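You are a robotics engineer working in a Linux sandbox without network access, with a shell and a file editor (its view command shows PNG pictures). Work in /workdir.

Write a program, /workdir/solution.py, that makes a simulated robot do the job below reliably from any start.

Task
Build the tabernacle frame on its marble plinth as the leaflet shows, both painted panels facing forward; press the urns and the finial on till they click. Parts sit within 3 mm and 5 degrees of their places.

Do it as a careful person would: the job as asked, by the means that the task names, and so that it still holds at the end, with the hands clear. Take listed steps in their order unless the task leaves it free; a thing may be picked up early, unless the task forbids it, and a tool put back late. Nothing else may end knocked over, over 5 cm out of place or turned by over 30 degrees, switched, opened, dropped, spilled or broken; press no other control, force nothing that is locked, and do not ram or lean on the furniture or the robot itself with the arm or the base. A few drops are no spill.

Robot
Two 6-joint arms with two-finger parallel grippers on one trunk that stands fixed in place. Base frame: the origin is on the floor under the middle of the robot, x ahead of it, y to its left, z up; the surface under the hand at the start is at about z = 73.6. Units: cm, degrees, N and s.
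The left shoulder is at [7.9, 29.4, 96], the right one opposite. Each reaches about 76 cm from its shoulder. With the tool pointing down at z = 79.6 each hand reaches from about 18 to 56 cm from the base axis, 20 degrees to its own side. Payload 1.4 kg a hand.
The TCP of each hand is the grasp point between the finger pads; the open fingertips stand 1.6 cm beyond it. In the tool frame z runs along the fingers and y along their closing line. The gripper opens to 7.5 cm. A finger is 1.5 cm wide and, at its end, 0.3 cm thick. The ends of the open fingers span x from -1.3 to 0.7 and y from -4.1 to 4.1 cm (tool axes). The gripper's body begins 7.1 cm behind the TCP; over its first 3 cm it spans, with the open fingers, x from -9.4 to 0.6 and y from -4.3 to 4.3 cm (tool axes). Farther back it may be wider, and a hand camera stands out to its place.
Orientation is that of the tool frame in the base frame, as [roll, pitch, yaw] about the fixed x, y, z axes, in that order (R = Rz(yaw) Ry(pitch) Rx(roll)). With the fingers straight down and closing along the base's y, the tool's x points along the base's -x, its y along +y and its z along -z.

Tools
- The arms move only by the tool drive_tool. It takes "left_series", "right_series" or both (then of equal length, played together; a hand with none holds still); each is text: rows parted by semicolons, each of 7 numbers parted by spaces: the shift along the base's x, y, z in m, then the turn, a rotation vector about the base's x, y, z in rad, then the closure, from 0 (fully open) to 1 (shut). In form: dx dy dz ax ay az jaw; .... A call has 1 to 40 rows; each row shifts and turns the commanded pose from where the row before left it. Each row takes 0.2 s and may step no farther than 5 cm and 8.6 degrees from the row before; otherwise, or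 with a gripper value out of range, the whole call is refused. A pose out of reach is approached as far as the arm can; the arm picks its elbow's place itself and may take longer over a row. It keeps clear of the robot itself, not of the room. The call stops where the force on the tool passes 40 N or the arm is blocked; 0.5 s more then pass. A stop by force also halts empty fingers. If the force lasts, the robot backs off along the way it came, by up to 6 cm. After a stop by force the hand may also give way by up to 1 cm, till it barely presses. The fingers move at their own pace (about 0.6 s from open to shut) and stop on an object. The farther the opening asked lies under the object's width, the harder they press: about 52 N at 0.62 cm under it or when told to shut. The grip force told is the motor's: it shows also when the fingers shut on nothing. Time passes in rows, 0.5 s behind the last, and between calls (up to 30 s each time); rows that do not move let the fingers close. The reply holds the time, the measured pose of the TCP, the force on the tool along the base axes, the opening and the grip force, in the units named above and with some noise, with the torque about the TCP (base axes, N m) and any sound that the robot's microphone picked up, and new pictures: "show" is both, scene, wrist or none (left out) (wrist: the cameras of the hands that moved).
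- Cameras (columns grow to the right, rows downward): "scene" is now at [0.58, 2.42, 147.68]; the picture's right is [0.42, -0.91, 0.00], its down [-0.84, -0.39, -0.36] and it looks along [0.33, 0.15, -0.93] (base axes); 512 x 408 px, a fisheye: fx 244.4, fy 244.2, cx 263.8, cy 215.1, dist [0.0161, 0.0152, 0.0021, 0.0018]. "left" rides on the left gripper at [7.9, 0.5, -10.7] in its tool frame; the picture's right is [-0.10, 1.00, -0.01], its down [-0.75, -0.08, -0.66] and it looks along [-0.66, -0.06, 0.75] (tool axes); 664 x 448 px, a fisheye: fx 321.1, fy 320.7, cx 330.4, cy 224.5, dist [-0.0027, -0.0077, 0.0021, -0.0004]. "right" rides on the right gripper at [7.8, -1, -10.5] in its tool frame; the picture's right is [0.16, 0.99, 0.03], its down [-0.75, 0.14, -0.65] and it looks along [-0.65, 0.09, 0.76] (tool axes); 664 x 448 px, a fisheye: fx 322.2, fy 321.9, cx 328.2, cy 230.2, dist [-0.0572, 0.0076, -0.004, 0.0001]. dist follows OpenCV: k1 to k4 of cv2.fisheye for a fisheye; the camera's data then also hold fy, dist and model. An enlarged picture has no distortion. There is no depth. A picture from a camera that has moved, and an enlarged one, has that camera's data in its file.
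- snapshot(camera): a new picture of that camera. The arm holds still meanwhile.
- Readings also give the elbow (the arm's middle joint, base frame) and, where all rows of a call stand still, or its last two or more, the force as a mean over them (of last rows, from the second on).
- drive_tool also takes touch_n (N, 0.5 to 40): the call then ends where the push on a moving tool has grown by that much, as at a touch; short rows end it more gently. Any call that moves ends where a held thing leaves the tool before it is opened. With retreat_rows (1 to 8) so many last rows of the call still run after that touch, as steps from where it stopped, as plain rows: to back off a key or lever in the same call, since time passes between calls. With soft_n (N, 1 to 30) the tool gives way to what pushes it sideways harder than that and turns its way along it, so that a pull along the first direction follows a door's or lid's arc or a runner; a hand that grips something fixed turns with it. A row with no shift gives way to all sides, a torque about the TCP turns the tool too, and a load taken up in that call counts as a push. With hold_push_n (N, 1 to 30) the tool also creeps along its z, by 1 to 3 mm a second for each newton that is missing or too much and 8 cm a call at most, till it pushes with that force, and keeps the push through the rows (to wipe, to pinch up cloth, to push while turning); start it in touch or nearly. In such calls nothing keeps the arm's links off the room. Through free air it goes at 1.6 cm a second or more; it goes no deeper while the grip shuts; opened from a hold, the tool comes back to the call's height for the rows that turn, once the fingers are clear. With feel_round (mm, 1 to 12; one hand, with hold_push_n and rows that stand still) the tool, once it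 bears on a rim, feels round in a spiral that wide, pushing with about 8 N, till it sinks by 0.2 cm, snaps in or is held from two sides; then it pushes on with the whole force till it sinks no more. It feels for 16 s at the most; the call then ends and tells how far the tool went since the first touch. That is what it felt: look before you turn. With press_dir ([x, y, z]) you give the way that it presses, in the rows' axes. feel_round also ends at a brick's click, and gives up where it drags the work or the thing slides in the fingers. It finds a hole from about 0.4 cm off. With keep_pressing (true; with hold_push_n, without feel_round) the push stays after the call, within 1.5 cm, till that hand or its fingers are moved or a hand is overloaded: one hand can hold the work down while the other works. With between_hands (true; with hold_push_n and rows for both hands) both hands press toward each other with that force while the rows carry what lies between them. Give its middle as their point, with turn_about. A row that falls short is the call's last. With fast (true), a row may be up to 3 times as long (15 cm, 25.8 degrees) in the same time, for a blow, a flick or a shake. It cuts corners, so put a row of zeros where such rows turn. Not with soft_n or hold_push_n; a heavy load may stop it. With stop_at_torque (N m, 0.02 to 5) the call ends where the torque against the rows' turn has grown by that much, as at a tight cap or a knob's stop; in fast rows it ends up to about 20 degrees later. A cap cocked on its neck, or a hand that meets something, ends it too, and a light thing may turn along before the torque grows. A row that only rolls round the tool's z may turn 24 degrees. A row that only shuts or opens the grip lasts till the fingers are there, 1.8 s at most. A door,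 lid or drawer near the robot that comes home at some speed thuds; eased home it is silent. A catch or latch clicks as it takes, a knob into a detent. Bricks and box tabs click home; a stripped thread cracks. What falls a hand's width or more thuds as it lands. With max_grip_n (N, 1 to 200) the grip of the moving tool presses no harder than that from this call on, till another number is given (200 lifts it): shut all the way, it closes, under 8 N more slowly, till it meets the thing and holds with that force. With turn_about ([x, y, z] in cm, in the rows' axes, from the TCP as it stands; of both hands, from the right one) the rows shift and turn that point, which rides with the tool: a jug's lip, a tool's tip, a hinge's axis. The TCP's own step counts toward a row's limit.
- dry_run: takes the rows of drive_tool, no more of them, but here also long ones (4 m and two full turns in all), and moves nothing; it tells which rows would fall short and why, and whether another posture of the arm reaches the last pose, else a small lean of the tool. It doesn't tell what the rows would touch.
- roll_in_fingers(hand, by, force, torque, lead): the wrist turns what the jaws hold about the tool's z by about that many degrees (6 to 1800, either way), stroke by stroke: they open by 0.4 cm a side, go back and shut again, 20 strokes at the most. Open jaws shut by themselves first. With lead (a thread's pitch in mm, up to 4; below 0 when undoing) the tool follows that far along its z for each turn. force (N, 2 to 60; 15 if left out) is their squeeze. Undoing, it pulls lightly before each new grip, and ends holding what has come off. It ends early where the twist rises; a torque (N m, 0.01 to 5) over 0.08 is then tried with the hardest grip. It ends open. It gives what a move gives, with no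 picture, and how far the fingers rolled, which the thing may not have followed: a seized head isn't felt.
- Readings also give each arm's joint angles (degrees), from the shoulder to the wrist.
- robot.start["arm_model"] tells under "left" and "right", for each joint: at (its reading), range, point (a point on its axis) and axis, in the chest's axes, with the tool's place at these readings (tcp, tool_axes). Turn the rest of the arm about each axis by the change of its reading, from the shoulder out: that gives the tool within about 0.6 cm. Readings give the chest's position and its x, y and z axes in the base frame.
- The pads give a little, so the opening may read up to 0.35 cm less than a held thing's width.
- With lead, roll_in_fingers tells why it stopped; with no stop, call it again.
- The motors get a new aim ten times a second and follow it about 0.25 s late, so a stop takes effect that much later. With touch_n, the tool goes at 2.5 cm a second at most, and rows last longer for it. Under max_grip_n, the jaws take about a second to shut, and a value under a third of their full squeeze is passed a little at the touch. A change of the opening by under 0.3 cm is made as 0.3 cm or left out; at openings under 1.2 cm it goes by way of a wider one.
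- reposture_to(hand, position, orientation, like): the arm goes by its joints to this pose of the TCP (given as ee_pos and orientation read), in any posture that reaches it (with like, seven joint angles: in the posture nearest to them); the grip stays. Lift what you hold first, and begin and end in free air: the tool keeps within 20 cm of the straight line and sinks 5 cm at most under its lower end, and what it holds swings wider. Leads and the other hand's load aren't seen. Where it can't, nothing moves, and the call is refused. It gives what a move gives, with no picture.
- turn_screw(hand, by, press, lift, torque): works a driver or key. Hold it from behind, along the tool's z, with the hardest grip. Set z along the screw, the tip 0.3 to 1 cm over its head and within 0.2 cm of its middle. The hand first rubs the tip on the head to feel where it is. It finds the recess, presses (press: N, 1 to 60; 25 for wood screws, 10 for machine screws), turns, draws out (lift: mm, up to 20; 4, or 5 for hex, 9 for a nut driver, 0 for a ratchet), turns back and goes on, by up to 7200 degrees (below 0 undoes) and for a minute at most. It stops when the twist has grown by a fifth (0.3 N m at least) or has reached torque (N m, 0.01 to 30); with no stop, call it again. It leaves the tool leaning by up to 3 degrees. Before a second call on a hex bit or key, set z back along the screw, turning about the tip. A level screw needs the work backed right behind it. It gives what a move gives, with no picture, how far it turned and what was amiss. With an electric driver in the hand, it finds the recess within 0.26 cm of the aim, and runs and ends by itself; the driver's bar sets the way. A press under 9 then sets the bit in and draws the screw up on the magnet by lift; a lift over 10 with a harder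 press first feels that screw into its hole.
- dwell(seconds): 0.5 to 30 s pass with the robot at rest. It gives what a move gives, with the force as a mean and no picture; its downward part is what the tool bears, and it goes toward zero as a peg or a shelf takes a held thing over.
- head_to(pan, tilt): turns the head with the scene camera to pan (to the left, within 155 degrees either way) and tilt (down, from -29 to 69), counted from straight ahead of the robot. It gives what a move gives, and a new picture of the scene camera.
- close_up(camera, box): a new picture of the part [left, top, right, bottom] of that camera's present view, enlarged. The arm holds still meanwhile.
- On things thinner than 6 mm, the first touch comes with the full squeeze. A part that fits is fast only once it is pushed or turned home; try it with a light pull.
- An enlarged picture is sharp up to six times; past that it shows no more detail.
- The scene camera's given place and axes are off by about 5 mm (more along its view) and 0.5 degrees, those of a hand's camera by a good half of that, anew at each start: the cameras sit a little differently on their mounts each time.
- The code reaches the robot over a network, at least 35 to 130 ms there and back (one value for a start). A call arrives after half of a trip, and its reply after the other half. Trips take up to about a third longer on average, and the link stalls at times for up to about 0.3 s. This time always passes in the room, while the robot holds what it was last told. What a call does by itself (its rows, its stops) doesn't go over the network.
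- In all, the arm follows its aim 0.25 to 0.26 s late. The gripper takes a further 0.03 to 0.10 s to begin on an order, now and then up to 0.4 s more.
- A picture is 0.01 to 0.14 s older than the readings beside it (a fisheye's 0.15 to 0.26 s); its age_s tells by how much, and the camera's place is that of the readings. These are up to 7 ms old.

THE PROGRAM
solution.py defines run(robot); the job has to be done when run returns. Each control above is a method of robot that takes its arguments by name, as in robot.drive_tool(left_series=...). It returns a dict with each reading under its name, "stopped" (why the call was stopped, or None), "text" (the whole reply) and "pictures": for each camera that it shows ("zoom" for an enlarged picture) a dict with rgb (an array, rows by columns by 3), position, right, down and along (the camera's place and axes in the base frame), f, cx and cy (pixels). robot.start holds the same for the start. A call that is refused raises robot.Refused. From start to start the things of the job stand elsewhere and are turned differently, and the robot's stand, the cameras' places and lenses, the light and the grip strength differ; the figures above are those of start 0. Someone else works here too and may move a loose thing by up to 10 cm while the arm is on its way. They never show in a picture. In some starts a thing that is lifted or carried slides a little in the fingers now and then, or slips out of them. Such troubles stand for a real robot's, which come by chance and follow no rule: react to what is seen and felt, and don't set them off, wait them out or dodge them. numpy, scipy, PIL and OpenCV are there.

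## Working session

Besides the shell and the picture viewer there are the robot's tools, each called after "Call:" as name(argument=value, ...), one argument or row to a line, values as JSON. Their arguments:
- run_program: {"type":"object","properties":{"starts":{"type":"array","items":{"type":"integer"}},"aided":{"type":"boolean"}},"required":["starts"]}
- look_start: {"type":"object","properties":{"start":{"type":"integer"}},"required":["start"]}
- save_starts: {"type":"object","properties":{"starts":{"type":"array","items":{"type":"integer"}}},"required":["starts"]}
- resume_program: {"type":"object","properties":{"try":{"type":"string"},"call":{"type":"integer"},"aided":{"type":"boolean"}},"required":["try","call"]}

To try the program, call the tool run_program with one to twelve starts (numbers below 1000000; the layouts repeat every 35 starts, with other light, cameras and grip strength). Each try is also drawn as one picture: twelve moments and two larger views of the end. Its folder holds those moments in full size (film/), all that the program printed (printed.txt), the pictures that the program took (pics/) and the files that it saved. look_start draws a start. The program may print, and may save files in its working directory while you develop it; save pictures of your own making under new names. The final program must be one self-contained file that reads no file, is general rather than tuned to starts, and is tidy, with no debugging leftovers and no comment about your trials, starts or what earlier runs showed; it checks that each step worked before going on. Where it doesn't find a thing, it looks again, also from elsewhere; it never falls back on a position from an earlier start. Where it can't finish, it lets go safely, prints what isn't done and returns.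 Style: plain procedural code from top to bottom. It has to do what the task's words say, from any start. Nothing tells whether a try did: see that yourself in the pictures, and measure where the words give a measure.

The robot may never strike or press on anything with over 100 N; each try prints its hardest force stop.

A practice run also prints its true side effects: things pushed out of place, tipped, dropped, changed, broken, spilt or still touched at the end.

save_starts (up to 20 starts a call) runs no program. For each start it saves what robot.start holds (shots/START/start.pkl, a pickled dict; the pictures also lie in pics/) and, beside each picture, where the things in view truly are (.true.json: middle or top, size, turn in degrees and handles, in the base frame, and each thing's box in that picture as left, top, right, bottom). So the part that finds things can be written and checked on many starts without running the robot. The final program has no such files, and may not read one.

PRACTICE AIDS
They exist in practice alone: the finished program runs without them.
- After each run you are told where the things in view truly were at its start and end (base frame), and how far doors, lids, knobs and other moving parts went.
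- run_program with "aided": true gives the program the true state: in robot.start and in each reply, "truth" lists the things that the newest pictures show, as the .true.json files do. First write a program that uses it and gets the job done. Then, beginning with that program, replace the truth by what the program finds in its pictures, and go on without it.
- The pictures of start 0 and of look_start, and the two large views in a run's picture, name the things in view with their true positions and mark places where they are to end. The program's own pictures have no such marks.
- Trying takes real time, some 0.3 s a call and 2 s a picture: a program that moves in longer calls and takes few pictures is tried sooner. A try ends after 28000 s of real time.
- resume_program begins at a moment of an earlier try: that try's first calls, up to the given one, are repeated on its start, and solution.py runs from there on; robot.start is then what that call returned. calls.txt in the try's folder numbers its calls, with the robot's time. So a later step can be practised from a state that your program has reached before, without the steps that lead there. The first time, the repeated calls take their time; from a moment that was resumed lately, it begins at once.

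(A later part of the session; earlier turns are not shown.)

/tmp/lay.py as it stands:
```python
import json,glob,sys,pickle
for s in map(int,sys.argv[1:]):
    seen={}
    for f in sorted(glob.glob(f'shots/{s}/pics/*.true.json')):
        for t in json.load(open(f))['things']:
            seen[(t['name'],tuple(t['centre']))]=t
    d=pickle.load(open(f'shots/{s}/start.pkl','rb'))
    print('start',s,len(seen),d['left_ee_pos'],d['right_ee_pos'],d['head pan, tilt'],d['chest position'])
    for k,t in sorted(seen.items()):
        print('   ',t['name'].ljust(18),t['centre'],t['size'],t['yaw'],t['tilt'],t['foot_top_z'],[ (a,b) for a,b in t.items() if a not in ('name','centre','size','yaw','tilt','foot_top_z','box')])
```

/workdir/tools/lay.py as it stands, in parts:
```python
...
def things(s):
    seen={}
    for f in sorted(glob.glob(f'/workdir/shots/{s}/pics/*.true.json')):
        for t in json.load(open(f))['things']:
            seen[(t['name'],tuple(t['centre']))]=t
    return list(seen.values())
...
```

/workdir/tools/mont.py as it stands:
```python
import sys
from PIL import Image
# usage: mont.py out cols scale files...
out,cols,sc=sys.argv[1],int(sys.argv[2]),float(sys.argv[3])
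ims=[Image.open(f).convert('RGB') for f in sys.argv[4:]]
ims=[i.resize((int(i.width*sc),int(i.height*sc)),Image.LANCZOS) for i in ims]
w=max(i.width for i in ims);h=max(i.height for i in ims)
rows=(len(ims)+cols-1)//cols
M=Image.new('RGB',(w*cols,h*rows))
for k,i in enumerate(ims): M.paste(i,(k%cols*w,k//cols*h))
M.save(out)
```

```bash
cd /workdir; head -52 runs/006_start0/printed.txt | cut -c1-600
```

```text
[34.2, 19.81, 96.69]
[0, 0, 0] 0.8 [34.22, 19.81, 96.69] [180.0, 0.1, -179.9] [17.4, 15.2, 0.0, 90.3, 74.4, 90.1, 17.4] [-0.1, 0.1, 0.6] 0.34
dict_keys(['stopped', 'text', 't', 'left_ee_pos', 'left_orientation', 'left_wrist_force', 'left_mean force', 'left_ft_torque', 'left_grip_width', 'left_grip_force', 'left_joint angles', 'left_elbow', 'right_ee_pos', 'right_orientation', 'right_wrist_force', 'right_mean force', 'right_ft_torque', 'right_grip_width', 'right_grip_force', 'right_joint angles', 'right_elbow', "left joints allow a turn about the tool's z of", 'chest position', 'chest axes', 'head pan, tilt', 'pictures'])
[0, 0, 0] 1.6 [34.22, 19.81, 96.69] [180.0, 0.1, -179.9] [17.4, 15.2, 0.0, 90.3, 74.4, 90.1, 17.4] [-0.8, 0.9, 0.0] 0.31
[5, 0, -10] 3.1 [39.03, 19.7, 86.71] [179.9, 0.2, -179.9] [15.4, 29.2, 0.0, 93.6, 57.0, 90.1, 15.5] [-1.4, -0.2, 1.6] 0.63
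[0, 0, 0] 3.9 [39.02, 19.69, 86.72] [179.9, 0.2, -179.9] [15.4, 29.2, 0.0, 93.6, 57.0, 90.1, 15.5] [-0.3, 0.0, 0.0] 0.31
[0, 0, 0] 4.7 [39.02, 19.69, 86.72] [179.9, 0.2, -179.9] [15.4, 29.2, 0.0, 93.6, 57.0, 90.1, 15.5] [-1.4, 0.0, 1.6] 0.31
[0, 0.1, 0] 5.5 [39.01, 19.81, 86.75] [179.9, 0.1, -179.9] [15.3, 29.2, 0.0, 93.6, 57.0, 90.1, 15.4] [-2.6, -0.2, 0.0] 0.32
[0, 0.1, 0] 6.2 [39.04, 19.9, 86.74] [179.9, 0.1, -179.9] [15.1, 29.2, 0.0, 93.6, 57.0, 90.1, 15.2] [-2.5, -0.3, -0.3] 0.59
[0, 0.1, 0] 7.0 [39.06, 20.0, 86.74] [179.9, 0.1, -179.9] [15.0, 29.2, 0.0, 93.6, 57.0, 90.1, 15.1] [-1.1, 0.4, -1.0] 0.32
[0, 0.1, 0] 7.8 [39.1, 20.07, 86.77] [179.9, 0.1, -179.9] [14.8, 29.2, 0.0, 93.6, 57.0, 90.1, 14.9] [-1.8, -0.2, -0.2] 0.34
[0, 0.1, 0] 8.6 [39.08, 20.2, 86.76] [179.9, 0.1, -179.9] [14.7, 29.2, 0.0, 93.6, 57.0, 90.1, 14.8] [-1.5, 0.7, -0.6] 0.33
[0, 0.1, 0] 9.4 [39.12, 20.25, 86.76] [179.9, 0.1, -179.9] [14.6, 29.2, 0.0, 93.6, 57.0, 90.1, 14.6] [-2.1, -0.1, -0.1] 0.32
[0, -0.1, 0] 10.1 [39.12, 20.23, 86.76] [179.9, 0.1, -179.9] [14.6, 29.2, 0.0, 93.6, 57.0, 90.1, 14.7] [-1.2, -1.0, 0.9] 0.31
[0, -0.1, 0] 11.1 [39.14, 20.19, 86.74] [179.9, 0.1, 180.0] [14.7, 29.3, 0.0, 93.5, 57.0, 90.1, 14.7] [-3.0, -0.1, -0.9] 0.38
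[0, -0.1, 0] 11.9 [39.14, 20.17, 86.74] [179.9, 0.2, 180.0] [14.7, 29.3, 0.0, 93.5, 57.0, 90.1, 14.7] [-1.7, 0.6, -0.1] 0.53
[0, -0.1, 0] 12.7 [39.14, 20.11, 86.72] [179.9, 0.2, 180.0] [14.8, 29.3, 0.0, 93.5, 57.0, 90.1, 14.8] [-0.8, -1.1, -0.2] 0.31
[0, -0.1, 0] 13.5 [39.15, 20.05, 86.73] [179.9, 0.2, 180.0] [14.9, 29.4, 0.0, 93.4, 57.0, 90.1, 14.9] [-1.8, 0.9, 0.0] 0.31
[0, -0.1, 0] 14.3 [39.2, 19.99, 86.72] [180.0, 0.2, 180.0] [15.0, 29.5, 0.0, 93.3, 57.0, 90.1, 15.0] [1.3, 0.3, -0.5] 0.3
[0, -0.1, 0] 15.0 [39.15, 19.79, 86.71] [179.9, 0.2, 180.0] [15.2, 29.5, 0.0, 93.3, 57.0, 90.1, 15.2] [-1.9, 1.4, 0.4] 0.29
[0, -0.1, 0] 15.8 [39.21, 19.72, 86.68] [-180.0, 0.3, 180.0] [15.3, 29.6, 0.0, 93.2, 57.0, 90.1, 15.4] [4.0, 0.3, 0.0] 0.31
[0.1, 0, 0] 16.6 [39.19, 19.71, 86.66] [-180.0, 0.2, 180.0] [15.4, 29.6, 0.0, 93.2, 57.0, 90.1, 15.4] [-1.5, 1.7, -0.2] 0.31
[0.1, 0, 0] 17.4 [39.36, 19.73, 86.72] [-180.0, 0.3, -179.9] [15.2, 29.8, 0.0, 92.7, 57.2, 90.1, 15.4] [1.2, 0.0, 0.6] 0.54
[0.1, 0, 0] 18.1 [39.42, 19.64, 86.78] [-180.0, 0.2, 180.0] [15.4, 30.0, 0.0, 92.3, 57.5, 90.1, 15.4] [-5.1, 2.3, -2.0] 0.31
[0.1, 0, 0] 18.9 [39.56, 19.66, 86.75] [-180.0, 0.3, -179.9] [15.3, 30.3, 0.0, 92.0, 57.5, 90.1, 15.4] [-1.7, 0.0, -0.4] 0.31
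[0.1, 0, 0] 19.7 [39.67, 19.65, 86.7] [-180.0, 0.3, -179.9] [15.3, 30.5, 0.0, 91.7, 57.5, 90.1, 15.4] [-2.7, 0.5, -0.1] 0.31
[0.1, 0, 0] 20.5 [39.79, 19.62, 86.74] [-180.0, 0.3, -179.9] [15.2, 30.8, 0.0, 91.2, 57.7, 90.1, 15.3] [-2.7, 0.7, 0.0] 0.32
[-0.1, 0, 0] 21.3 [39.81, 19.59, 86.75] [180.0, 0.4, -179.9] [15.3, 30.7, 0.0, 91.2, 57.7, 90.1, 15.4] [1.1, 0.5, 0.5] 0.3
[-0.1, 0, 0] 22.0 [39.7, 19.63, 86.71] [179.9, 0.2, -179.9] [15.2, 30.7, 0.0, 91.4, 57.7, 90.1, 15.3] [1.0, -1.0, 0.6] 0.32
[-0.1, 0, 0] 22.8 [39.54, 19.68, 86.58] [179.9, -0.1, -179.9] [15.3, 30.7, 0.0, 91.8, 57.7, 90.1, 15.4] [2.1, 0.8, 0.3] 0.51
[-0.1, 0, 0] 23.6 [39.39, 19.69, 86.55] [179.8, -0.2, -179.9] [15.3, 30.5, 0.0, 92.2, 57.5, 90.1, 15.4] [7.1, -2.2, 0.3] 0.29
[-0.1, 0, 0] 24.5 [39.25, 19.72, 86.58] [179.8, -0.3, 180.0] [15.3, 30.3, 0.0, 92.5, 57.6, 90.1, 15.4] [3.7, -1.1, 0.5] 0.35
[-0.1, 0, 0] 25.3 [39.17, 19.69, 86.54] [179.8, -0.3, 180.0] [15.4, 30.2, 0.0, 92.7, 57.4, 90.1, 15.4] [2.8, 0.0, 0.3] 0.3
[-0.1, 0, 0] 26.1 [39.12, 19.68, 86.57] [179.8, -0.3, 180.0] [15.4, 30.0, 0.0, 92.9, 57.4, 90.1, 15.5] [1.6, -1.0, -0.1] 0.3
[-0.1, 0, 0] 26.9 [39.05, 19.69, 86.52] [179.8, -0.3, 180.0] [15.4, 30.0, 0.0, 93.1, 57.3, 90.1, 15.5] [2.5, -0.4, -0.2] 0.3
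[0, 0, 0.2] 27.6 [39.04, 19.69, 86.74] [179.9, -0.1, 180.0] [15.4, 29.6, 0.0, 93.2, 57.4, 90.1, 15.5] [2.2, -0.7, -0.2] 0.3
[0, 0, 0.2] 28.4 [38.95, 19.76, 86.8] [179.8, -0.3, -179.9] [15.4, 29.5, 0.0, 93.1, 57.7, 90.1, 15.4] [4.7, -1.8, -0.8] 0.54
[0, 0, 0.2] 29.2 [38.93, 19.73, 86.94] [179.8, -0.3, -179.9] [15.4, 29.4, 0.0, 93.0, 58.0, 90.1, 15.4] [-0.8, 0.7, -1.3] 0.31
[0, 0, 0.2] 30.0 [38.96, 19.7, 87.11] [179.8, -0.3, -179.9] [15.4, 29.3, 0.0, 92.7, 58.3, 90.1, 15.5] [-0.4, 0.7, -1.0] 0.34
[0, 0, 0.2] 30.7 [38.87, 19.73, 87.37] [179.8, -0.3, -179.9] [15.4, 29.0, 0.0, 92.6, 58.7, 90.1, 15.5] [0.2, 0.0, -0.5] 0.32
[0, 0, 0.2] 31.5 [38.84, 19.71, 87.52] [179.8, -0.4, -179.9] [15.5, 28.9, 0.0, 92.4, 59.1, 90.1, 15.5] [-0.1, 0.1, -2.0] 0.32
[0, 0, -0.2] 32.3 [38.92, 19.73, 87.51] [179.8, -0.3, -179.9] [15.4, 28.9, 0.0, 92.3, 59.0, 90.1, 15.5] [1.0, 0.4, -0.6] 0.32
[0, 0, -0.2] 33.1 [39.01, 19.71, 87.46] [179.9, -0.1, -179.8] [15.4, 29.0, 0.0, 92.3, 58.8, 90.1, 15.5] [-0.9, 0.2, 0.8] 0.32
[0, 0, -0.2] 33.9 [38.99, 19.65, 87.32] [179.9, 0.1, -179.9] [15.5, 28.9, 0.0, 92.7, 58.4, 90.1, 15.6] [2.1, -0.9, 0.5] 0.53
[0, 0, -0.2] 34.6 [39.14, 19.66, 87.26] [180.0, 0.4, -179.9] [15.5, 29.0, 0.0, 92.7, 57.9, 90.1, 15.6] [0.2, 0.4, 1.2] 0.31
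[0, 0, -0.2] 35.4 [39.12, 19.63, 87.13] [180.0, 0.4, -179.9] [15.5, 29.1, 0.0, 92.9, 57.6, 90.1, 15.6] [-0.1, -0.5, 1.4] 0.31
[0, 0, -0.2] 36.2 [39.12, 19.64, 86.95] [180.0, 0.4, -179.9] [15.5, 29.1, 0.0, 93.2, 57.3, 90.1, 15.6] [0.6, -0.7, 0.9] 0.29
0.7319369316101074 dict_keys(['stopped', 'text', 'taken', 'pictures']) taken
0.7577826976776123 1.65 times; it has an f, cx and cy of its own (664, 664, 3)
0.09846138954162598 {'stopped': None, 'text': 'left hand would fall short: row 1 (row 1: joint 4 at its end (1 is at the shoulder); short by 37.1 cm and 0.0 degrees; no clear posture reaches the last pose from here)', 'left hand would fall short': 'row 1 (row 1: joint 4 at its end (1 is at the shoulder); short by 37.1 cm and 0.0 degrees; no clear posture reaches the last pose from here)', 'pictures': {}}
0.5544748306274414 t: 38.0
left_ee_pos: [39.12, 19.64, 86.91]
```

```bash
cd /workdir; mkdir -p exp; cat > exp/lib0.py <<'E'
import numpy as np, time, os, pickle
from scipy.spatial.transform import Rotation as Rot
UP=np.array([0,0,1.])
def pose(R,p):
    T=np.eye(4);T[:3,:3]=R;T[:3,3]=p;return T
def rot(ax,deg): return Rot.from_rotvec(np.array(ax,float)*np.radians(deg)).as_matrix()
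def read(o,h): return pose(Rot.from_euler('xyz',o[h+'_orientation'],degrees=True).as_matrix(),o[h+'_ee_pos'])
def ik(h,T):
    base=np.array([6,30 if h=='left' else -30,96.])
    x,z,p=T[...,:3,0],T[...,:3,2],T[...,:3,3]
    W=p-16.64*z-4.38*x-base
    a=np.arctan2(W[...,1],W[...,0])
    e=np.stack([np.cos(a),np.sin(a),0*a],-1);n=np.stack([-np.sin(a),np.cos(a),0*a],-1)
    b=np.arcsin(np.clip((z*n).sum(-1),-1,1))
    phi=np.pi-np.arctan2((z*e).sum(-1),-z[...,2])
    r=np.hypot(W[...,0],W[...,1])-2-7.4*np.sin(phi); hh=W[...,2]-7.4*np.cos(phi)
    c=(r*r+hh*hh-26.4**2-25.22**2)/(2*26.4*25.22)
    el=np.arccos(np.clip(c,-1,1))
    q2=np.arctan2(r,hh)-np.arctan2(25.22*np.sin(el),26.4+25.22*np.cos(el))
    q4=el+np.radians(13.75)
    q5=phi-q2-q4
    x0=e*np.cos(phi)[...,None]-UP*np.sin(phi)[...,None]
    roll=np.arctan2((np.cross(x0,x)*z).sum(-1),(x0*x).sum(-1))
    sg=-1 if h=='left' else 1
    return np.degrees(np.stack([sg*a,q2,q4,q5,np.pi/2-sg*b,sg*roll],-1)),c
def proj(cam,P):
    d=np.asarray(P,float)-cam['position']
    x,y,z=d@cam['right'],d@cam['down'],d@cam['along']
    if 'dist' not in cam: return np.stack([cam['cx']+cam['f']*x/z,cam['cy']+cam['f']*y/z],-1)
    r=np.hypot(x,y); th=np.arctan2(r,z); k=cam['dist']
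    td=th*(1+k[0]*th**2+k[1]*th**4+k[2]*th**6+k[3]*th**8)
    return np.stack([cam['cx']+cam['f']*td*x/r,cam['cy']+cam['fy']*td*y/r],-1)
DOWN=np.diag([-1.,1,-1])
def toolR(az,tilt,roll=0): return rot([0,0,1],az)@rot([0,1,0],-tilt)@DOWN@rot([0,0,1],roll)
ST={'jaw':{'left':0,'right':0}}
def move(robot,h,T,step=3,jaw=None,pad=0,**k):
    if jaw is not None: ST['jaw'][h]=jaw
    C=read(ST['o'],h)
    d=T[:3,3]-C[:3,3]; w=Rot.from_matrix(T[:3,:3]@C[:3,:3].T).as_rotvec()
    n=int(max(np.linalg.norm(d)/step,np.degrees(np.linalg.norm(w))/7))+1
    rows=[list(d/100/n)+list(w/n)+[ST['jaw'][h]]]*n+[[0]*6+[ST['jaw'][h]]]*pad
    o=robot.drive_tool(**{h+'_series':'; '.join(' '.join('%.6f'%v for v in r) for r in rows)},**k)
    ST['o']=o
    ex=[l for l in o['text'].split('\n') if not l.startswith(('t:','left_','right_','chest','head','left joints allow','right joints allow'))]
    if ex or o['stopped']: print('   !',o['stopped'],ex)
    return o
def mount(s,h):
    c=s['pictures'][h]
    return np.linalg.inv(read(s,h))@pose(np.stack([c['right'],c['down'],c['along']],1),c['position'])
def camnow(s,h):
    T=read(ST['o'],h)@mount(s,h); c=dict(s['pictures'][h]); c.update(position=T[:3,3],right=T[:3,0],down=T[:3,1],along=T[:3,2]); return c
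def zoom(robot,h,P,half):
    u=proj(camnow(robot.start,h),P)
    b=[max(0,int(u[0]-half)),max(0,int(u[1]-half)),min(664,int(u[0]+half)),min(448,int(u[1]+half))]
    return robot.close_up(camera=h,box=b)['pictures']['zoom']
E
python - <<'E'
import sys; sys.path.insert(0,'/workdir/exp')
from lib0 import *
for s in [0,1,3,5]:
    d=pickle.load(open(f'/workdir/shots/{s}/start.pkl','rb'))
    for h in ['left','right']:
        print(np.round(ik(h,read(d,h))[0],1),d[h+'_joint angles'],np.round(mount(d,h)[:3,3],2),np.round(Rot.from_matrix(mount(d,h)[:3,:3]).as_euler('zyx',degrees=True),1),d['pictures'][h]['f'],d['pictures'][h]['rgb'].shape)
o={'right_ee_pos': [19.02, -42.1, 99.21],'right_orientation': [179.0, 1.0, -171.5],'left_ee_pos': [18.22, 47.59, 97.71],'left_orientation': [178.9, -0.1, 180.0]}
print(ik('right',read(o,'right')),[-34.5, -14.0, 0.0, 113.9, 80.1, 88.6, -43.1])
print(ik('left',read(o,'left')),[-46.1, -7.2, 0.0, 112.1, 74.4, 90.8, -46.1])
E
cat exp/lib0.py > solution.py; cat >> solution.py <<'E'
def run(robot):
    s=robot.start; ST['o']=s
    # leaflet
    move(robot,'left',pose(toolR(0,10),[46,14,92]))
    move(robot,'left',pose(toolR(0,45),[52,12,96]))
    robot.snapshot(camera='left')
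    for b in [[100,0,330,200],[220,0,450,200],[340,0,570,200]]:
        robot.close_up(camera='left',box=b)
    move(robot,'left',pose(toolR(0,70),[54,12,104]))
    robot.snapshot(camera='left')
    for b in [[100,0,330,200],[220,0,450,200],[340,0,570,200]]:
        robot.close_up(camera='left',box=b)
    # plinth both sides
    move(robot,'left',pose(toolR(-30,10),[40,22,92]))
    move(robot,'left',pose(toolR(-73,25),[36,22,85]))
    robot.snapshot(camera='left')
    zoom(robot,'left',[37.2,19,76],200)
    move(robot,'left',pose(toolR(0,0),[30,40,95]))
    move(robot,'right',pose(toolR(60,10),[35,5,95]))
    move(robot,'right',pose(toolR(100,25),[38,16,85]))
    robot.snapshot(camera='right')
    zoom(robot,'right',[37.2,19,76],200)
E
```

```text
[17.4 15.1 90.3 74.5 90.  17.5] [17.4, 15.2, 0.0, 90.3, 74.4, 90.1, 17.4] [  7.99   0.42 -10.76] [ 97.6 -41.1   4.3] 321.1 (448, 664, 3)
[30.6 15.1 81.1 83.3 90.3 30.4] [30.6, 15.2, 0.0, 81.2, 83.3, 90.2, 30.4] [  7.78  -0.98 -10.49] [ 77.9 -40.3  -6.4] 322.2 (448, 664, 3)
[15.  11.6 93.7 74.9 90.5 15. ] [14.9, 11.6, 0.0, 93.6, 74.9, 90.5, 14.9] [  7.83   0.53 -10.81] [ 96.  -32.6   4.6] 331.1 (448, 664, 3)
[43.9 16.4 87.5 76.1 90.2 43.7] [43.8, 16.4, 0.0, 87.5, 76.1, 90.2, 43.6] [  8.16  -1.02 -10.69] [ 79.2 -36.8  -6.6] 307.6 (448, 664, 3)
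[-18.8   6.  101.   73.1  90.6 -18.6] [-18.8, 6.0, 0.0, 101.0, 73.1, 90.6, -18.6] [  8.38   0.08 -10.72] [ 99.5 -38.8   6.8] 329.8 (448, 664, 3)
[-1.2  7.9 98.2 73.6 89.7 -1.7] [-1.2, 7.9, 0.0, 98.2, 73.6, 89.7, -1.7] [  8.52  -0.34 -10.6 ] [ 80.4 -33.3  -7.2] 313.4 (448, 664, 3)
[-1.1 13.9 91.1 75.  90.3 -1.2] [-1.1, 13.9, 0.0, 91.1, 75.0, 90.3, -1.1] [  8.99   0.32 -11.14] [102.3 -36.9   6.2] 304.1 (448, 664, 3)
[48.  24.7 76.4 78.8 89.7 47.7] [48.0, 24.8, 0.0, 76.4, 78.7, 89.6, 47.7] [  8.11  -0.46 -10.92] [ 81.1 -36.   -2.2] 342.0 (448, 664, 3)
(array([-34.55803024, -14.02092184, 113.88788229,  80.08521486,
        88.58663107, -43.06616743]), np.float64(-0.17601761244152778)) [-34.5, -14.0, 0.0, 113.9, 80.1, 88.6, -43.1]
(array([-46.08415042,  -7.25613517, 112.02828863,  74.50475134,
        90.83496654, -46.09037934]), np.float64(-0.14398122487272114)) [-46.1, -7.2, 0.0, 112.1, 74.4, 90.8, -46.1]
```

Call:
run_program(
  starts=[0],
)

```text
start 0: the program ran to its end; ended at 18 s after 20 calls; force stops 0; side effects: none; picture: runs/007_start0/film.png
truly, at the start (base frame, cm): marble plinth middle [37.2, 19.0, 76.1], turned 17.0 degrees; blue pedestal middle [36.3, -14.7, 77.0], turned -38.0 degrees; column base middle [51.8, 9.6, 75.8], turned -116.0 degrees; red column middle [45.8, -11.0, 80.3], turned -20.0 degrees; column capital middle [49.5, -16.8, 75.3], turned -115.0 degrees; blue pedestal middle [43.3, 0.5, 77.0], turned 35.0 degrees; column base middle [28.8, -33.0, 75.8], turned 147.0 degrees; red column middle [45.3, -21.8, 80.3], turned -34.0 degrees; column capital middle [61.7, -15.8, 75.3], turned 75.0 degrees; blue apron panel middle [55.4, 13.1, 76.3], turned 85.0 degrees; gilt sill middle [35.6, 45.9, 75.1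], turned -86.0 degrees; landscape panel middle [53.0, -19.7, 81.0], turned 85.0 degrees; blue frieze middle [42.5, 41.0, 76.6], turned 83.0 degrees; gilt cornice middle [52.0, 41.6, 75.4], turned 81.0 degrees; gilt pediment middle [62.9, 46.2, 76.8], turned 127.0 degrees; gilt urn middle [34.7, 5.4, 75.7], turned 156.0 degrees
truly, at the end (base frame, cm): marble plinth middle [37.2, 19.0, 76.1], turned 17.0 degrees; blue pedestal middle [36.3, -14.7, 77.0], turned -38.0 degrees; column base middle [51.8, 9.6, 75.8], turned -116.0 degrees; red column middle [45.8, -11.0, 80.3], turned -20.0 degrees; column capital middle [49.5, -16.8, 75.3], turned -115.0 degrees; blue pedestal middle [43.3, 0.5, 77.0], turned 35.0 degrees; column base middle [28.8, -33.0, 75.8], turned 147.0 degrees; red column middle [45.3, -21.8, 80.3], turned -34.0 degrees; column capital middle [61.7, -15.8, 75.3], turned 75.0 degrees; blue apron panel middle [55.4, 13.1, 76.3], turned 85.0 degrees; gilt sill middle [35.6, 45.9, 75.1], turned -86.0 degrees; landscape panel middle [53.0, -19.7, 81.0], turned 85.0 degrees; blue frieze middle [42.5, 41.0, 76.6], turned 83.0 degrees; gilt cornice middle [52.0, 41.6, 75.4], turned 81.0 degrees; gilt pediment middle [62.9, 46.2, 76.8], turned 127.0 degrees; gilt urn middle [34.7, 5.4, 75.7], turned 156.0 degrees
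```

View /workdir/v/a.png

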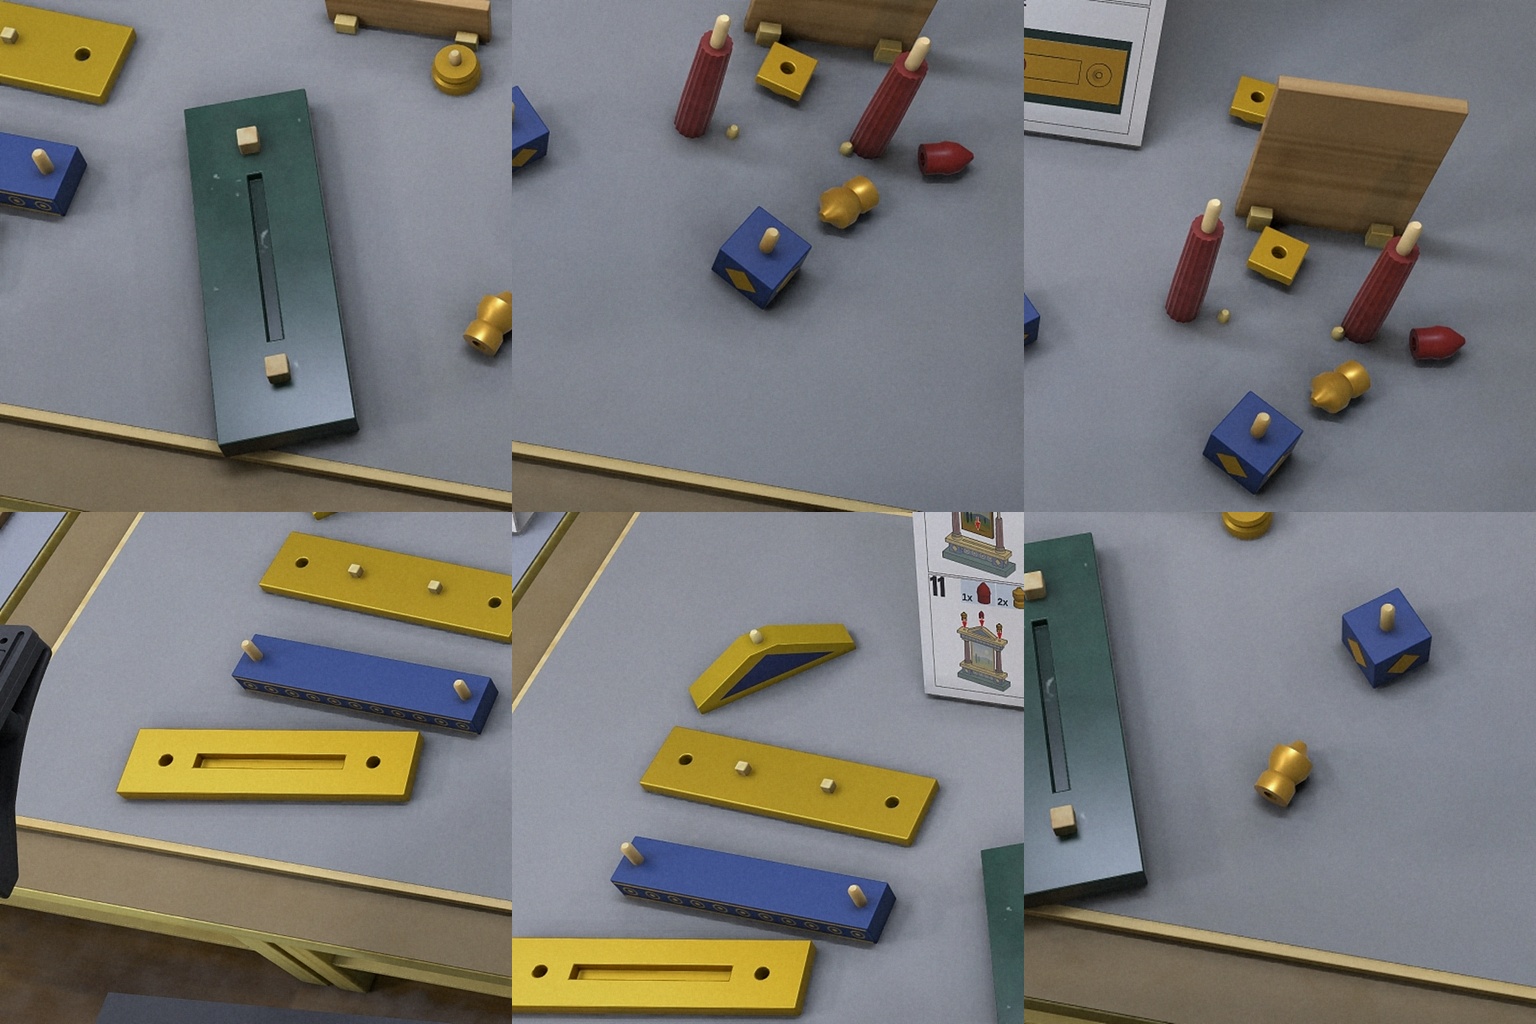

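```bash
cd /workdir; rm v/a.png; cat runs/007_start0/printed.txt; P=runs/007_start0/pics; R=1 python tools/mont.py v/a.png 3 0.75 $P/003_left.png $P/005_zoom.png $P/009_left.png $P/011_zoom.png $P/016_zoom.png $P/023_zoom.png
```

```text
(no output)
```

View /workdir/v/a.png

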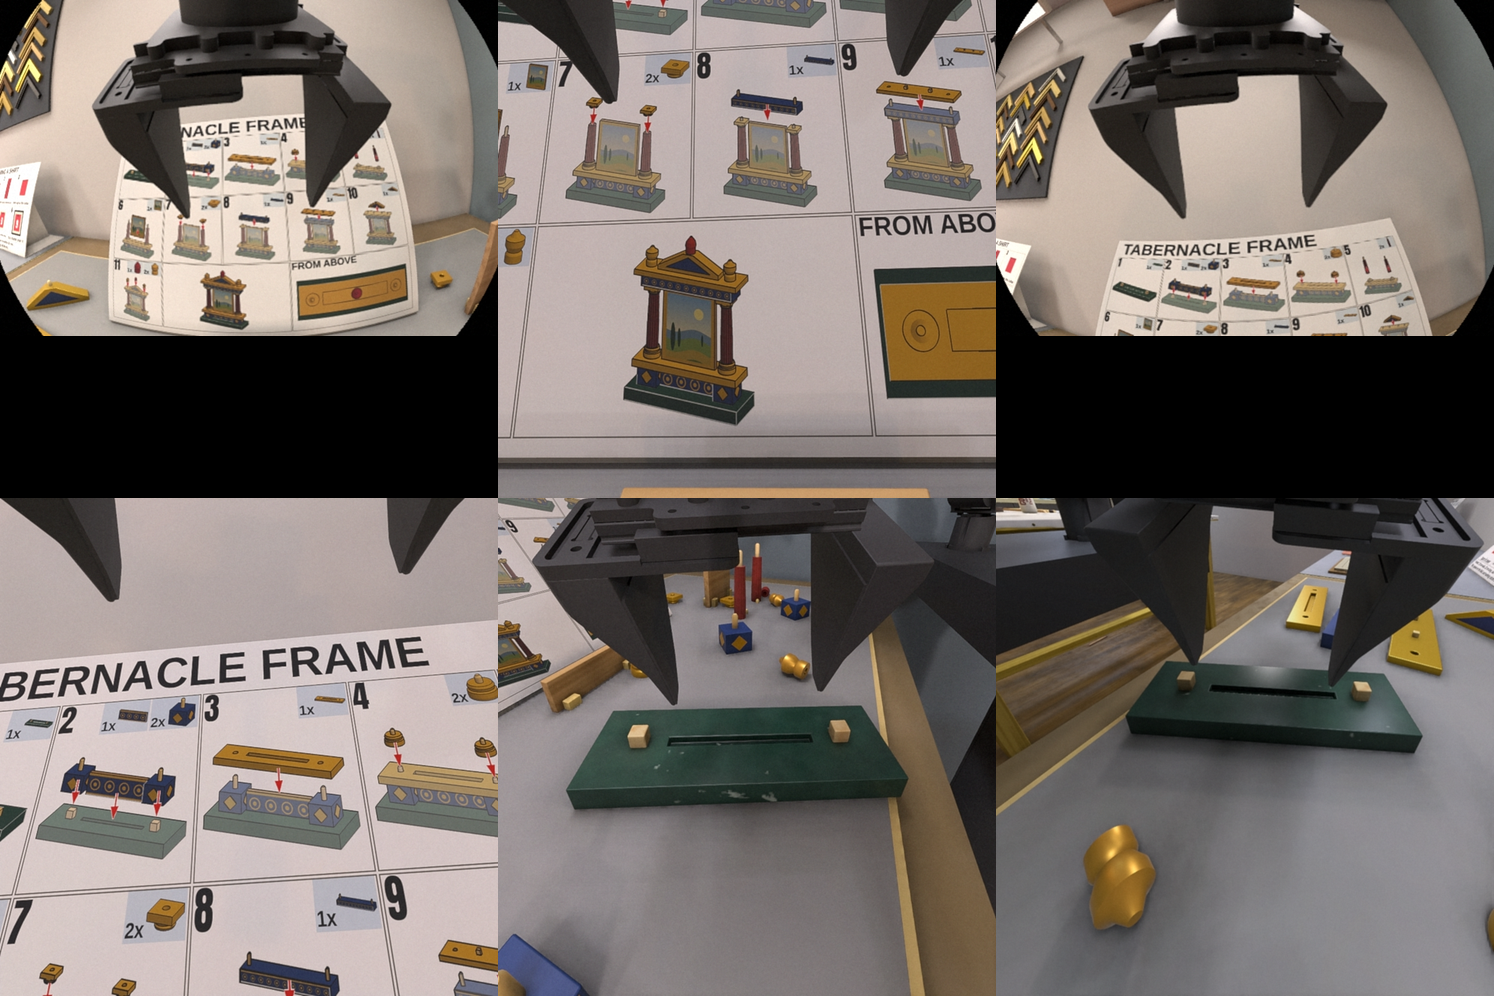

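```bash
cd /workdir
cat exp/lib0.py > solution.py; cat >> solution.py <<'E'
def run(robot):
    s=robot.start; ST['o']=s
    log=[]
    move(robot,'left',pose(toolR(0,0),[30,40,98]))
    o=robot.head_to(pan=0,tilt=45); cam=o['pictures']['scene']
    move(robot,'right',pose(toolR(40,40),[38,-5,105]))
    for tl,roll,jaw in [(90,0,0),(90,0,1),(90,45,0),(90,-45,0),(90,-45,1),(90,-100,0)]:
        o=move(robot,'right',pose(toolR(90,tl,roll),[30,12,120]),jaw=jaw,pad=4)
        T=read(o,'right'); u=proj(cam,(T@[-2,0,-8,1])[:3])
        z=robot.close_up(camera='scene',box=[int(u[0]-90),int(u[1]-90),int(u[0]+90),int(u[1]+90)])['pictures']['zoom']
        log.append((o,z,robot.snapshot(camera='right')['pictures']['right']))
    pickle.dump(log,open('log.pkl','wb'))
E
```

```text
(no output)
```

Call:
run_program(
  starts=[0],
)

```text
start 0: the program ran to its end; ended at 23 s after 21 calls; force stops 0; side effects: none; picture: runs/008_start0/film.png
truly, at the start (base frame, cm): marble plinth middle [37.2, 19.0, 76.1], turned 17.0 degrees; blue pedestal middle [36.3, -14.7, 77.0], turned -38.0 degrees; column base middle [51.8, 9.6, 75.8], turned -116.0 degrees; red column middle [45.8, -11.0, 80.3], turned -20.0 degrees; column capital middle [49.5, -16.8, 75.3], turned -115.0 degrees; blue pedestal middle [43.3, 0.5, 77.0], turned 35.0 degrees; column base middle [28.8, -33.0, 75.8], turned 147.0 degrees; red column middle [45.3, -21.8, 80.3], turned -34.0 degrees; column capital middle [61.7, -15.8, 75.3], turned 75.0 degrees; blue apron panel middle [55.4, 13.1, 76.3], turned 85.0 degrees; gilt sill middle [35.6, 45.9, 75.1], turned -86.0 degrees; landscape panel middle [53.0, -19.7, 81.0], turned 85.0 degrees; blue frieze middle [42.5, 41.0, 76.6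], turned 83.0 degrees; gilt cornice middle [52.0, 41.6, 75.4], turned 81.0 degrees; gilt pediment middle [62.9, 46.2, 76.8], turned 127.0 degrees; gilt urn middle [34.7, 5.4, 75.7], turned 156.0 degrees
truly, at the end (base frame, cm): marble plinth middle [37.2, 19.0, 76.1], turned 17.0 degrees; blue pedestal middle [36.3, -14.7, 77.0], turned -38.0 degrees; column base middle [51.8, 9.6, 75.8], turned -116.0 degrees; red column middle [45.8, -11.0, 80.3], turned -20.0 degrees; column capital middle [49.5, -16.8, 75.3], turned -115.0 degrees; blue pedestal middle [43.3, 0.5, 77.0], turned 35.0 degrees; column base middle [28.8, -33.0, 75.8], turned 147.0 degrees; red column middle [45.3, -21.8, 80.3], turned -34.0 degrees; column capital middle [61.7, -15.8, 75.3], turned 75.0 degrees; blue apron panel middle [55.4, 13.1, 76.3], turned 85.0 degrees; gilt sill middle [35.6, 45.9, 75.1], turned -86.0 degrees; landscape panel middle [53.0, -19.7, 81.0], turned 85.0 degrees; blue frieze middle [42.5, 41.0, 76.6], turned 83.0 degrees; gilt cornice middle [52.0, 41.6, 75.4], turned 81.0 degrees; gilt pediment middle [62.9, 46.2, 76.8], turned 127.0 degrees; gilt urn middle [34.7, 5.4, 75.7], turned 156.0 degrees
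```

```bash
cd /workdir; cat > /tmp/g.py <<'E'
import sys; sys.path.insert(0,'/workdir/exp')
from lib0 import *
import cv2
log=pickle.load(open('/workdir/runs/008_start0/log.pkl','rb'))
t=[]
for o,z,r in log:
    im=(255*(z['rgb']/255.)**.55).astype(np.uint8)[...,::-1].copy()
    T=read(o,'right')
    for k,c in enumerate([(0,0,255),(0,255,0),(255,0,0)]):
        a=proj(z,T[:3,3]);b=proj(z,T[:3,3]+T[:3,k]*2)
        cv2.line(im,tuple(a.astype(int)),tuple(b.astype(int)),c)
    t.append(im)
cv2.imwrite('/workdir/v/a.png',np.vstack([np.hstack(t[:3]),np.hstack(t[3:])]))
E
python /tmp/g.py
```

```text
(no output)
```

View /workdir/v/a.png

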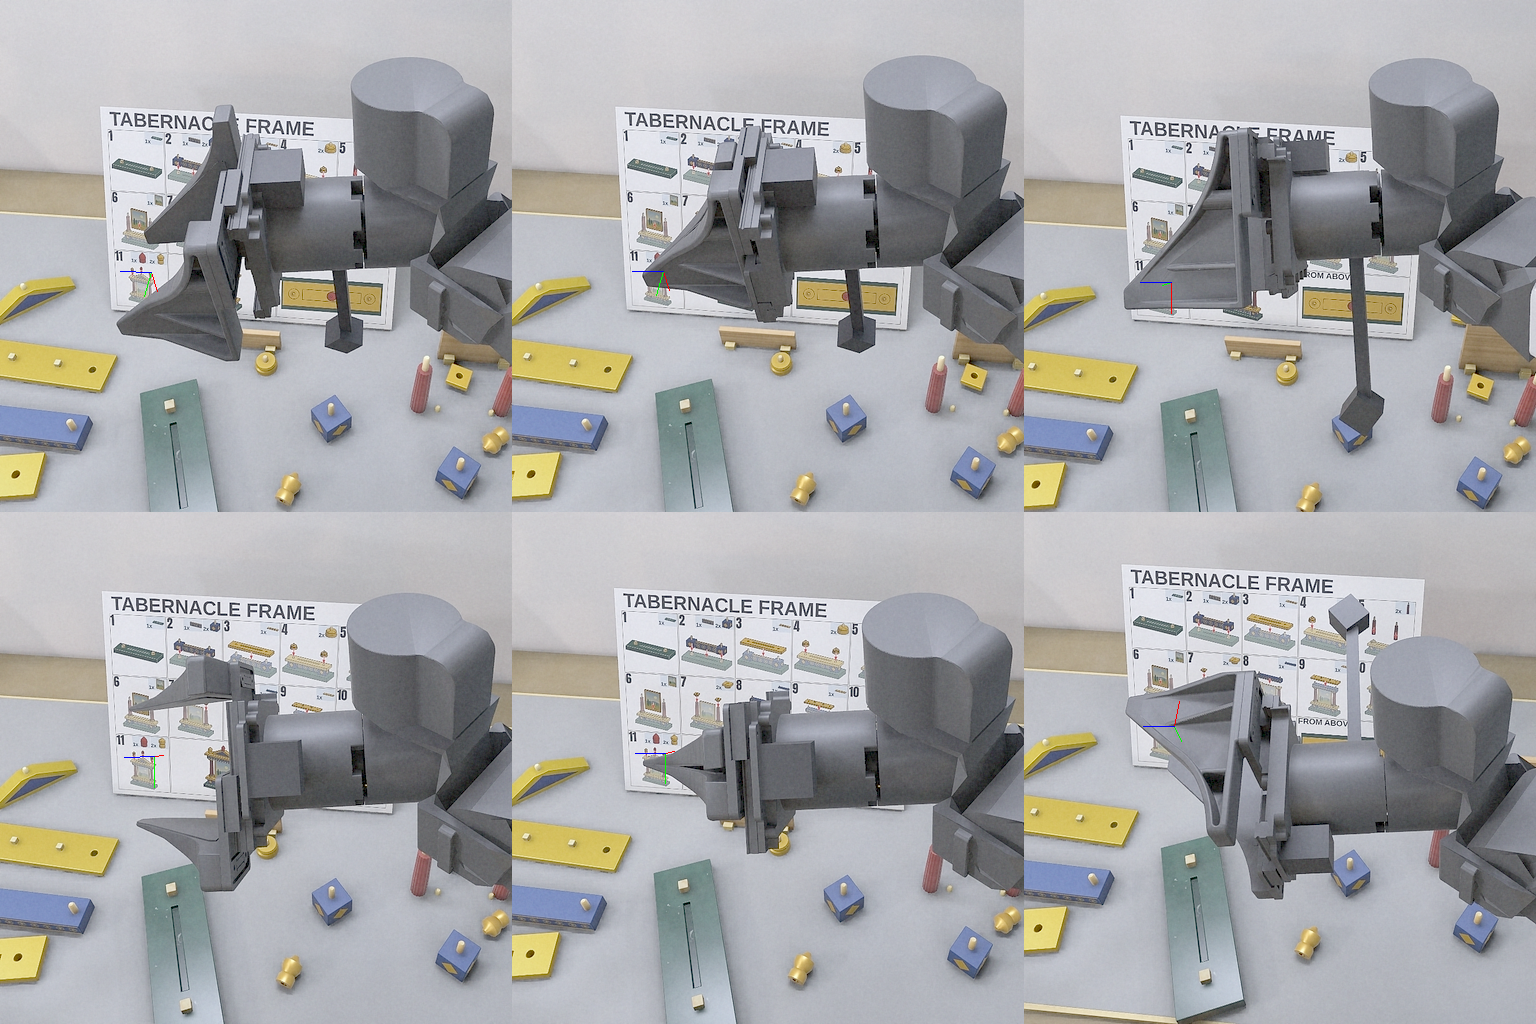

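```bash
cd /workdir; cat > /tmp/g.py <<'E'
import sys; sys.path.insert(0,'/workdir/exp')
from lib0 import *
import cv2
xs=np.arange(-10,3,.025);zs=np.arange(-8,4,.025)
X,Z=np.meshgrid(xs,zs)
acc={-1:[],1:[]}
for s in range(40):
    d=pickle.load(open(f'/workdir/shots/{s}/start.pkl','rb'))
    for h in ['left','right']:
        T=read(d,h);c=d['pictures'][h]
        for sg in (-1,1):
            P=np.stack([X,0*X+sg*3.745,Z],-1)@T[:3,:3].T+T[:3,3]
            u=proj(c,P).astype(np.float32)
            acc[sg].append(cv2.remap(c['rgb'],u[...,0],u[...,1],1))
def grid(im):
    im=(255*(im/255.)**.6).astype(np.uint8)[...,::-1].copy()
    for x in range(-10,3): cv2.line(im,(int((x+10)*40),0),(int((x+10)*40),999),(0,255,0) if x else (0,0,255))
    for z in range(-8,4): cv2.line(im,(0,int((z+8)*40)),(999,int((z+8)*40)),(0,255,0) if z else (0,0,255))
    return im
log=pickle.load(open('/workdir/runs/008_start0/log.pkl','rb'))
o,z,r=log[2];T=read(o,'right')
P=np.stack([X,0*X+3.745,Z],-1)@T[:3,:3].T+T[:3,3];u=proj(z,P).astype(np.float32);a=cv2.remap(z['rgb'],u[...,0],u[...,1],1)
o,z,r=log[3];T=read(o,'right')
P=np.stack([0*X-1,X+10,Z],-1)@T[:3,:3].T+T[:3,3];u=proj(z,P).astype(np.float32);b=cv2.remap(z['rgb'],u[...,0],u[...,1],1)
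cv2.imwrite('/workdir/v/a.png',np.vstack([np.hstack([grid(np.median(acc[1],0)),grid(np.median(acc[-1],0)),grid(a)]),np.hstack([grid(acc[1][0]),grid(acc[-1][0]),grid(b)])]))
E
python /tmp/g.py
```

```text
(no output)
```

View /workdir/v/a.png

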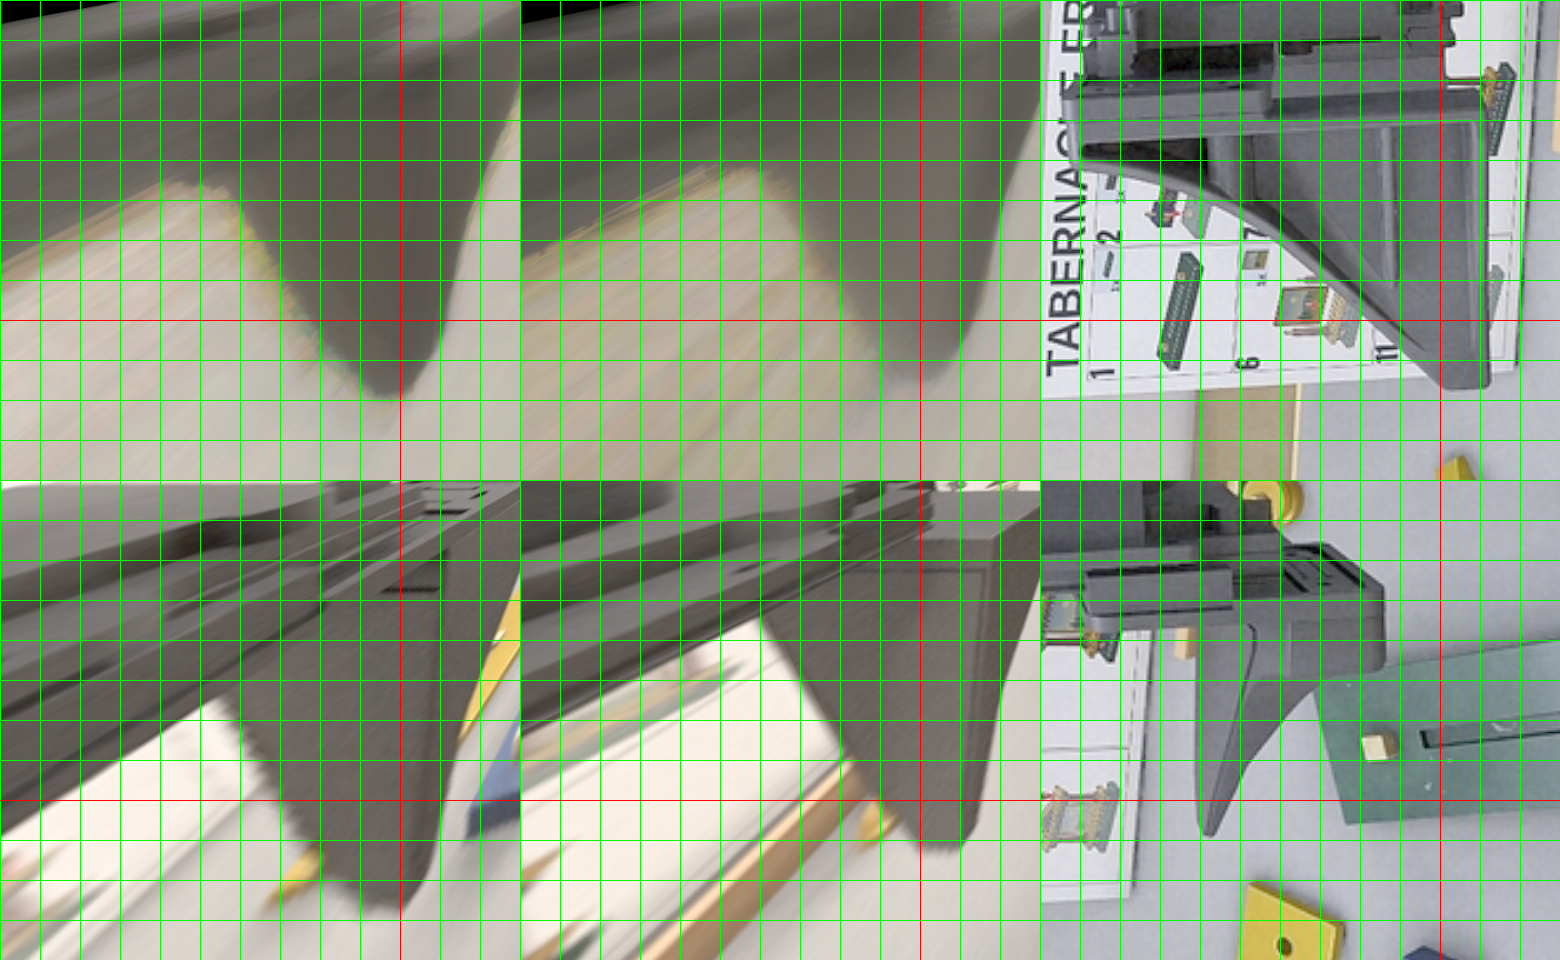

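```bash
cd /workdir; cat >> exp/lib0.py <<'E'
LIM=np.array([[-148,173],[-88,118],[2,175],[-88,88],[2,178],[-118,118]])
def ok(h,T):
    q,c=ik(h,T); return c<.99 and (q>LIM[:,0]+2).all() and (q<LIM[:,1]-2).all()
def lookpose(P,az,ang,dist):
    R=toolR(az,ang-20); v=toolR(az,ang)[:,2]
    return pose(R,np.array(P)-dist*v+R@[-8,0,10.7])
E
cat exp/lib0.py > solution.py; cat >> solution.py <<'E'
def run(robot):
    s=robot.start; ST['o']=s
    log=[]
    move(robot,'left',pose(toolR(20,15),[26,42,98]))
    move(robot,'right',pose(toolR(0,15),[24,-36,100]))
    for pan,tilt in [(5,60)]:
        cam=robot.head_to(pan=pan,tilt=tilt)['pictures']['scene']
        for P in [[40,43,75],[57,43,75],[38,19,75],[50,8,75],[40,-10,75],[52,-18,78],[33,-27,75]]:
            u=proj(cam,P); z=robot.close_up(camera='scene',box=[int(u[0]-43),int(u[1]-43),int(u[0]+43),int(u[1]+43)])['pictures']['zoom']
            log.append(('scene',None,[z]))
    def view(h,P,az,ang,dist,targets):
        T=lookpose(P,az,ang,dist)
        if not ok(h,T): print('no',P,az,ang,ik(h,T)); return
        o=move(robot,h,T,pad=2)
        ims=[robot.snapshot(camera=h)['pictures'][h],zoom(robot,h,P,150)]
        for Q,half in targets:
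            try: ims.append(zoom(robot,h,Q,half))
            except robot.Refused as e: print(e)
        log.append((h,o,ims))
    for az,ang in [(0,45),(50,50),(-50,50)]:
        view('left',[40,43,76],az,ang,27,[([35.6,52,75],70),([42.5,34,76],70)])
        view('left',[55,43,76],az,ang,27,[([62.9,46.2,76.8],90),([52,36,75],70)])
    for az,ang in [(-60,55),(-20,40),(-90,45)]:
        view('left',[38,19,76],az,ang,26,[([44,21,77],70),([30,17,77],70)])
    view('left',[53,11,76],-25,65,22,[([51.8,9.6,76],60),([55,13,76],100)])
    view('left',[53,11,76],-70,60,22,[([51.8,9.6,76],60),([55,13,76],100)])
    view('left',[39,3,76],-70,70,22,[([43.3,.5,77],65),([34.7,5.4,76],65),([45.8,-11,80],80)])
    view('left',[39,3,76],-110,65,22,[([43.3,.5,77],65),([34.7,5.4,76],65)])
    view('left',[48,-17,78],-75,65,30,[([45.8,-11,80],100),([49.5,-16.8,75.3],60),([61.7,-15.8,75.3],60)])
    view('left',[53,-19,80],-105,70,30,[([53,-19.7,81],100),([61.7,-15.8,75.3],60)])
    move(robot,'left',pose(toolR(20,15),[26,42,98]))
    view('right',[41,-22,76],20,45,27,[([43,-26,75.5],60),([39.5,-19.5,75.5],60),([36.3,-14.7,77],65)])
    view('right',[50,-18,80],15,60,30,[([53,-19.7,81],100),([49.5,-16.8,75.3],60)])
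    view('right',[40,-22,76],60,45,27,[([43,-26,75.5],60),([39.5,-19.5,75.5],60),([36.3,-14.7,77],65)])
    view('right',[32,-30,76],-20,35,24,[([28.8,-33,76],60),([43,-26,75.5],60)])
    view('right',[41,-24,76],-10,65,22,[([43,-26,75.5],60),([39.5,-19.5,75.5],60)])
    move(robot,'right',pose(toolR(30,25),[30,-12,92]))
    view('right',[39,3,76],60,55,22,[([43.3,.5,77],65),([34.7,5.4,76],65)])
    view('right',[38,19,76],70,60,25,[([44,21,77],70),([30,17,77],70),([51.8,9.6,76],60)])
    pickle.dump(log,open('log.pkl','wb'))
E
```

```text
(no output)
```

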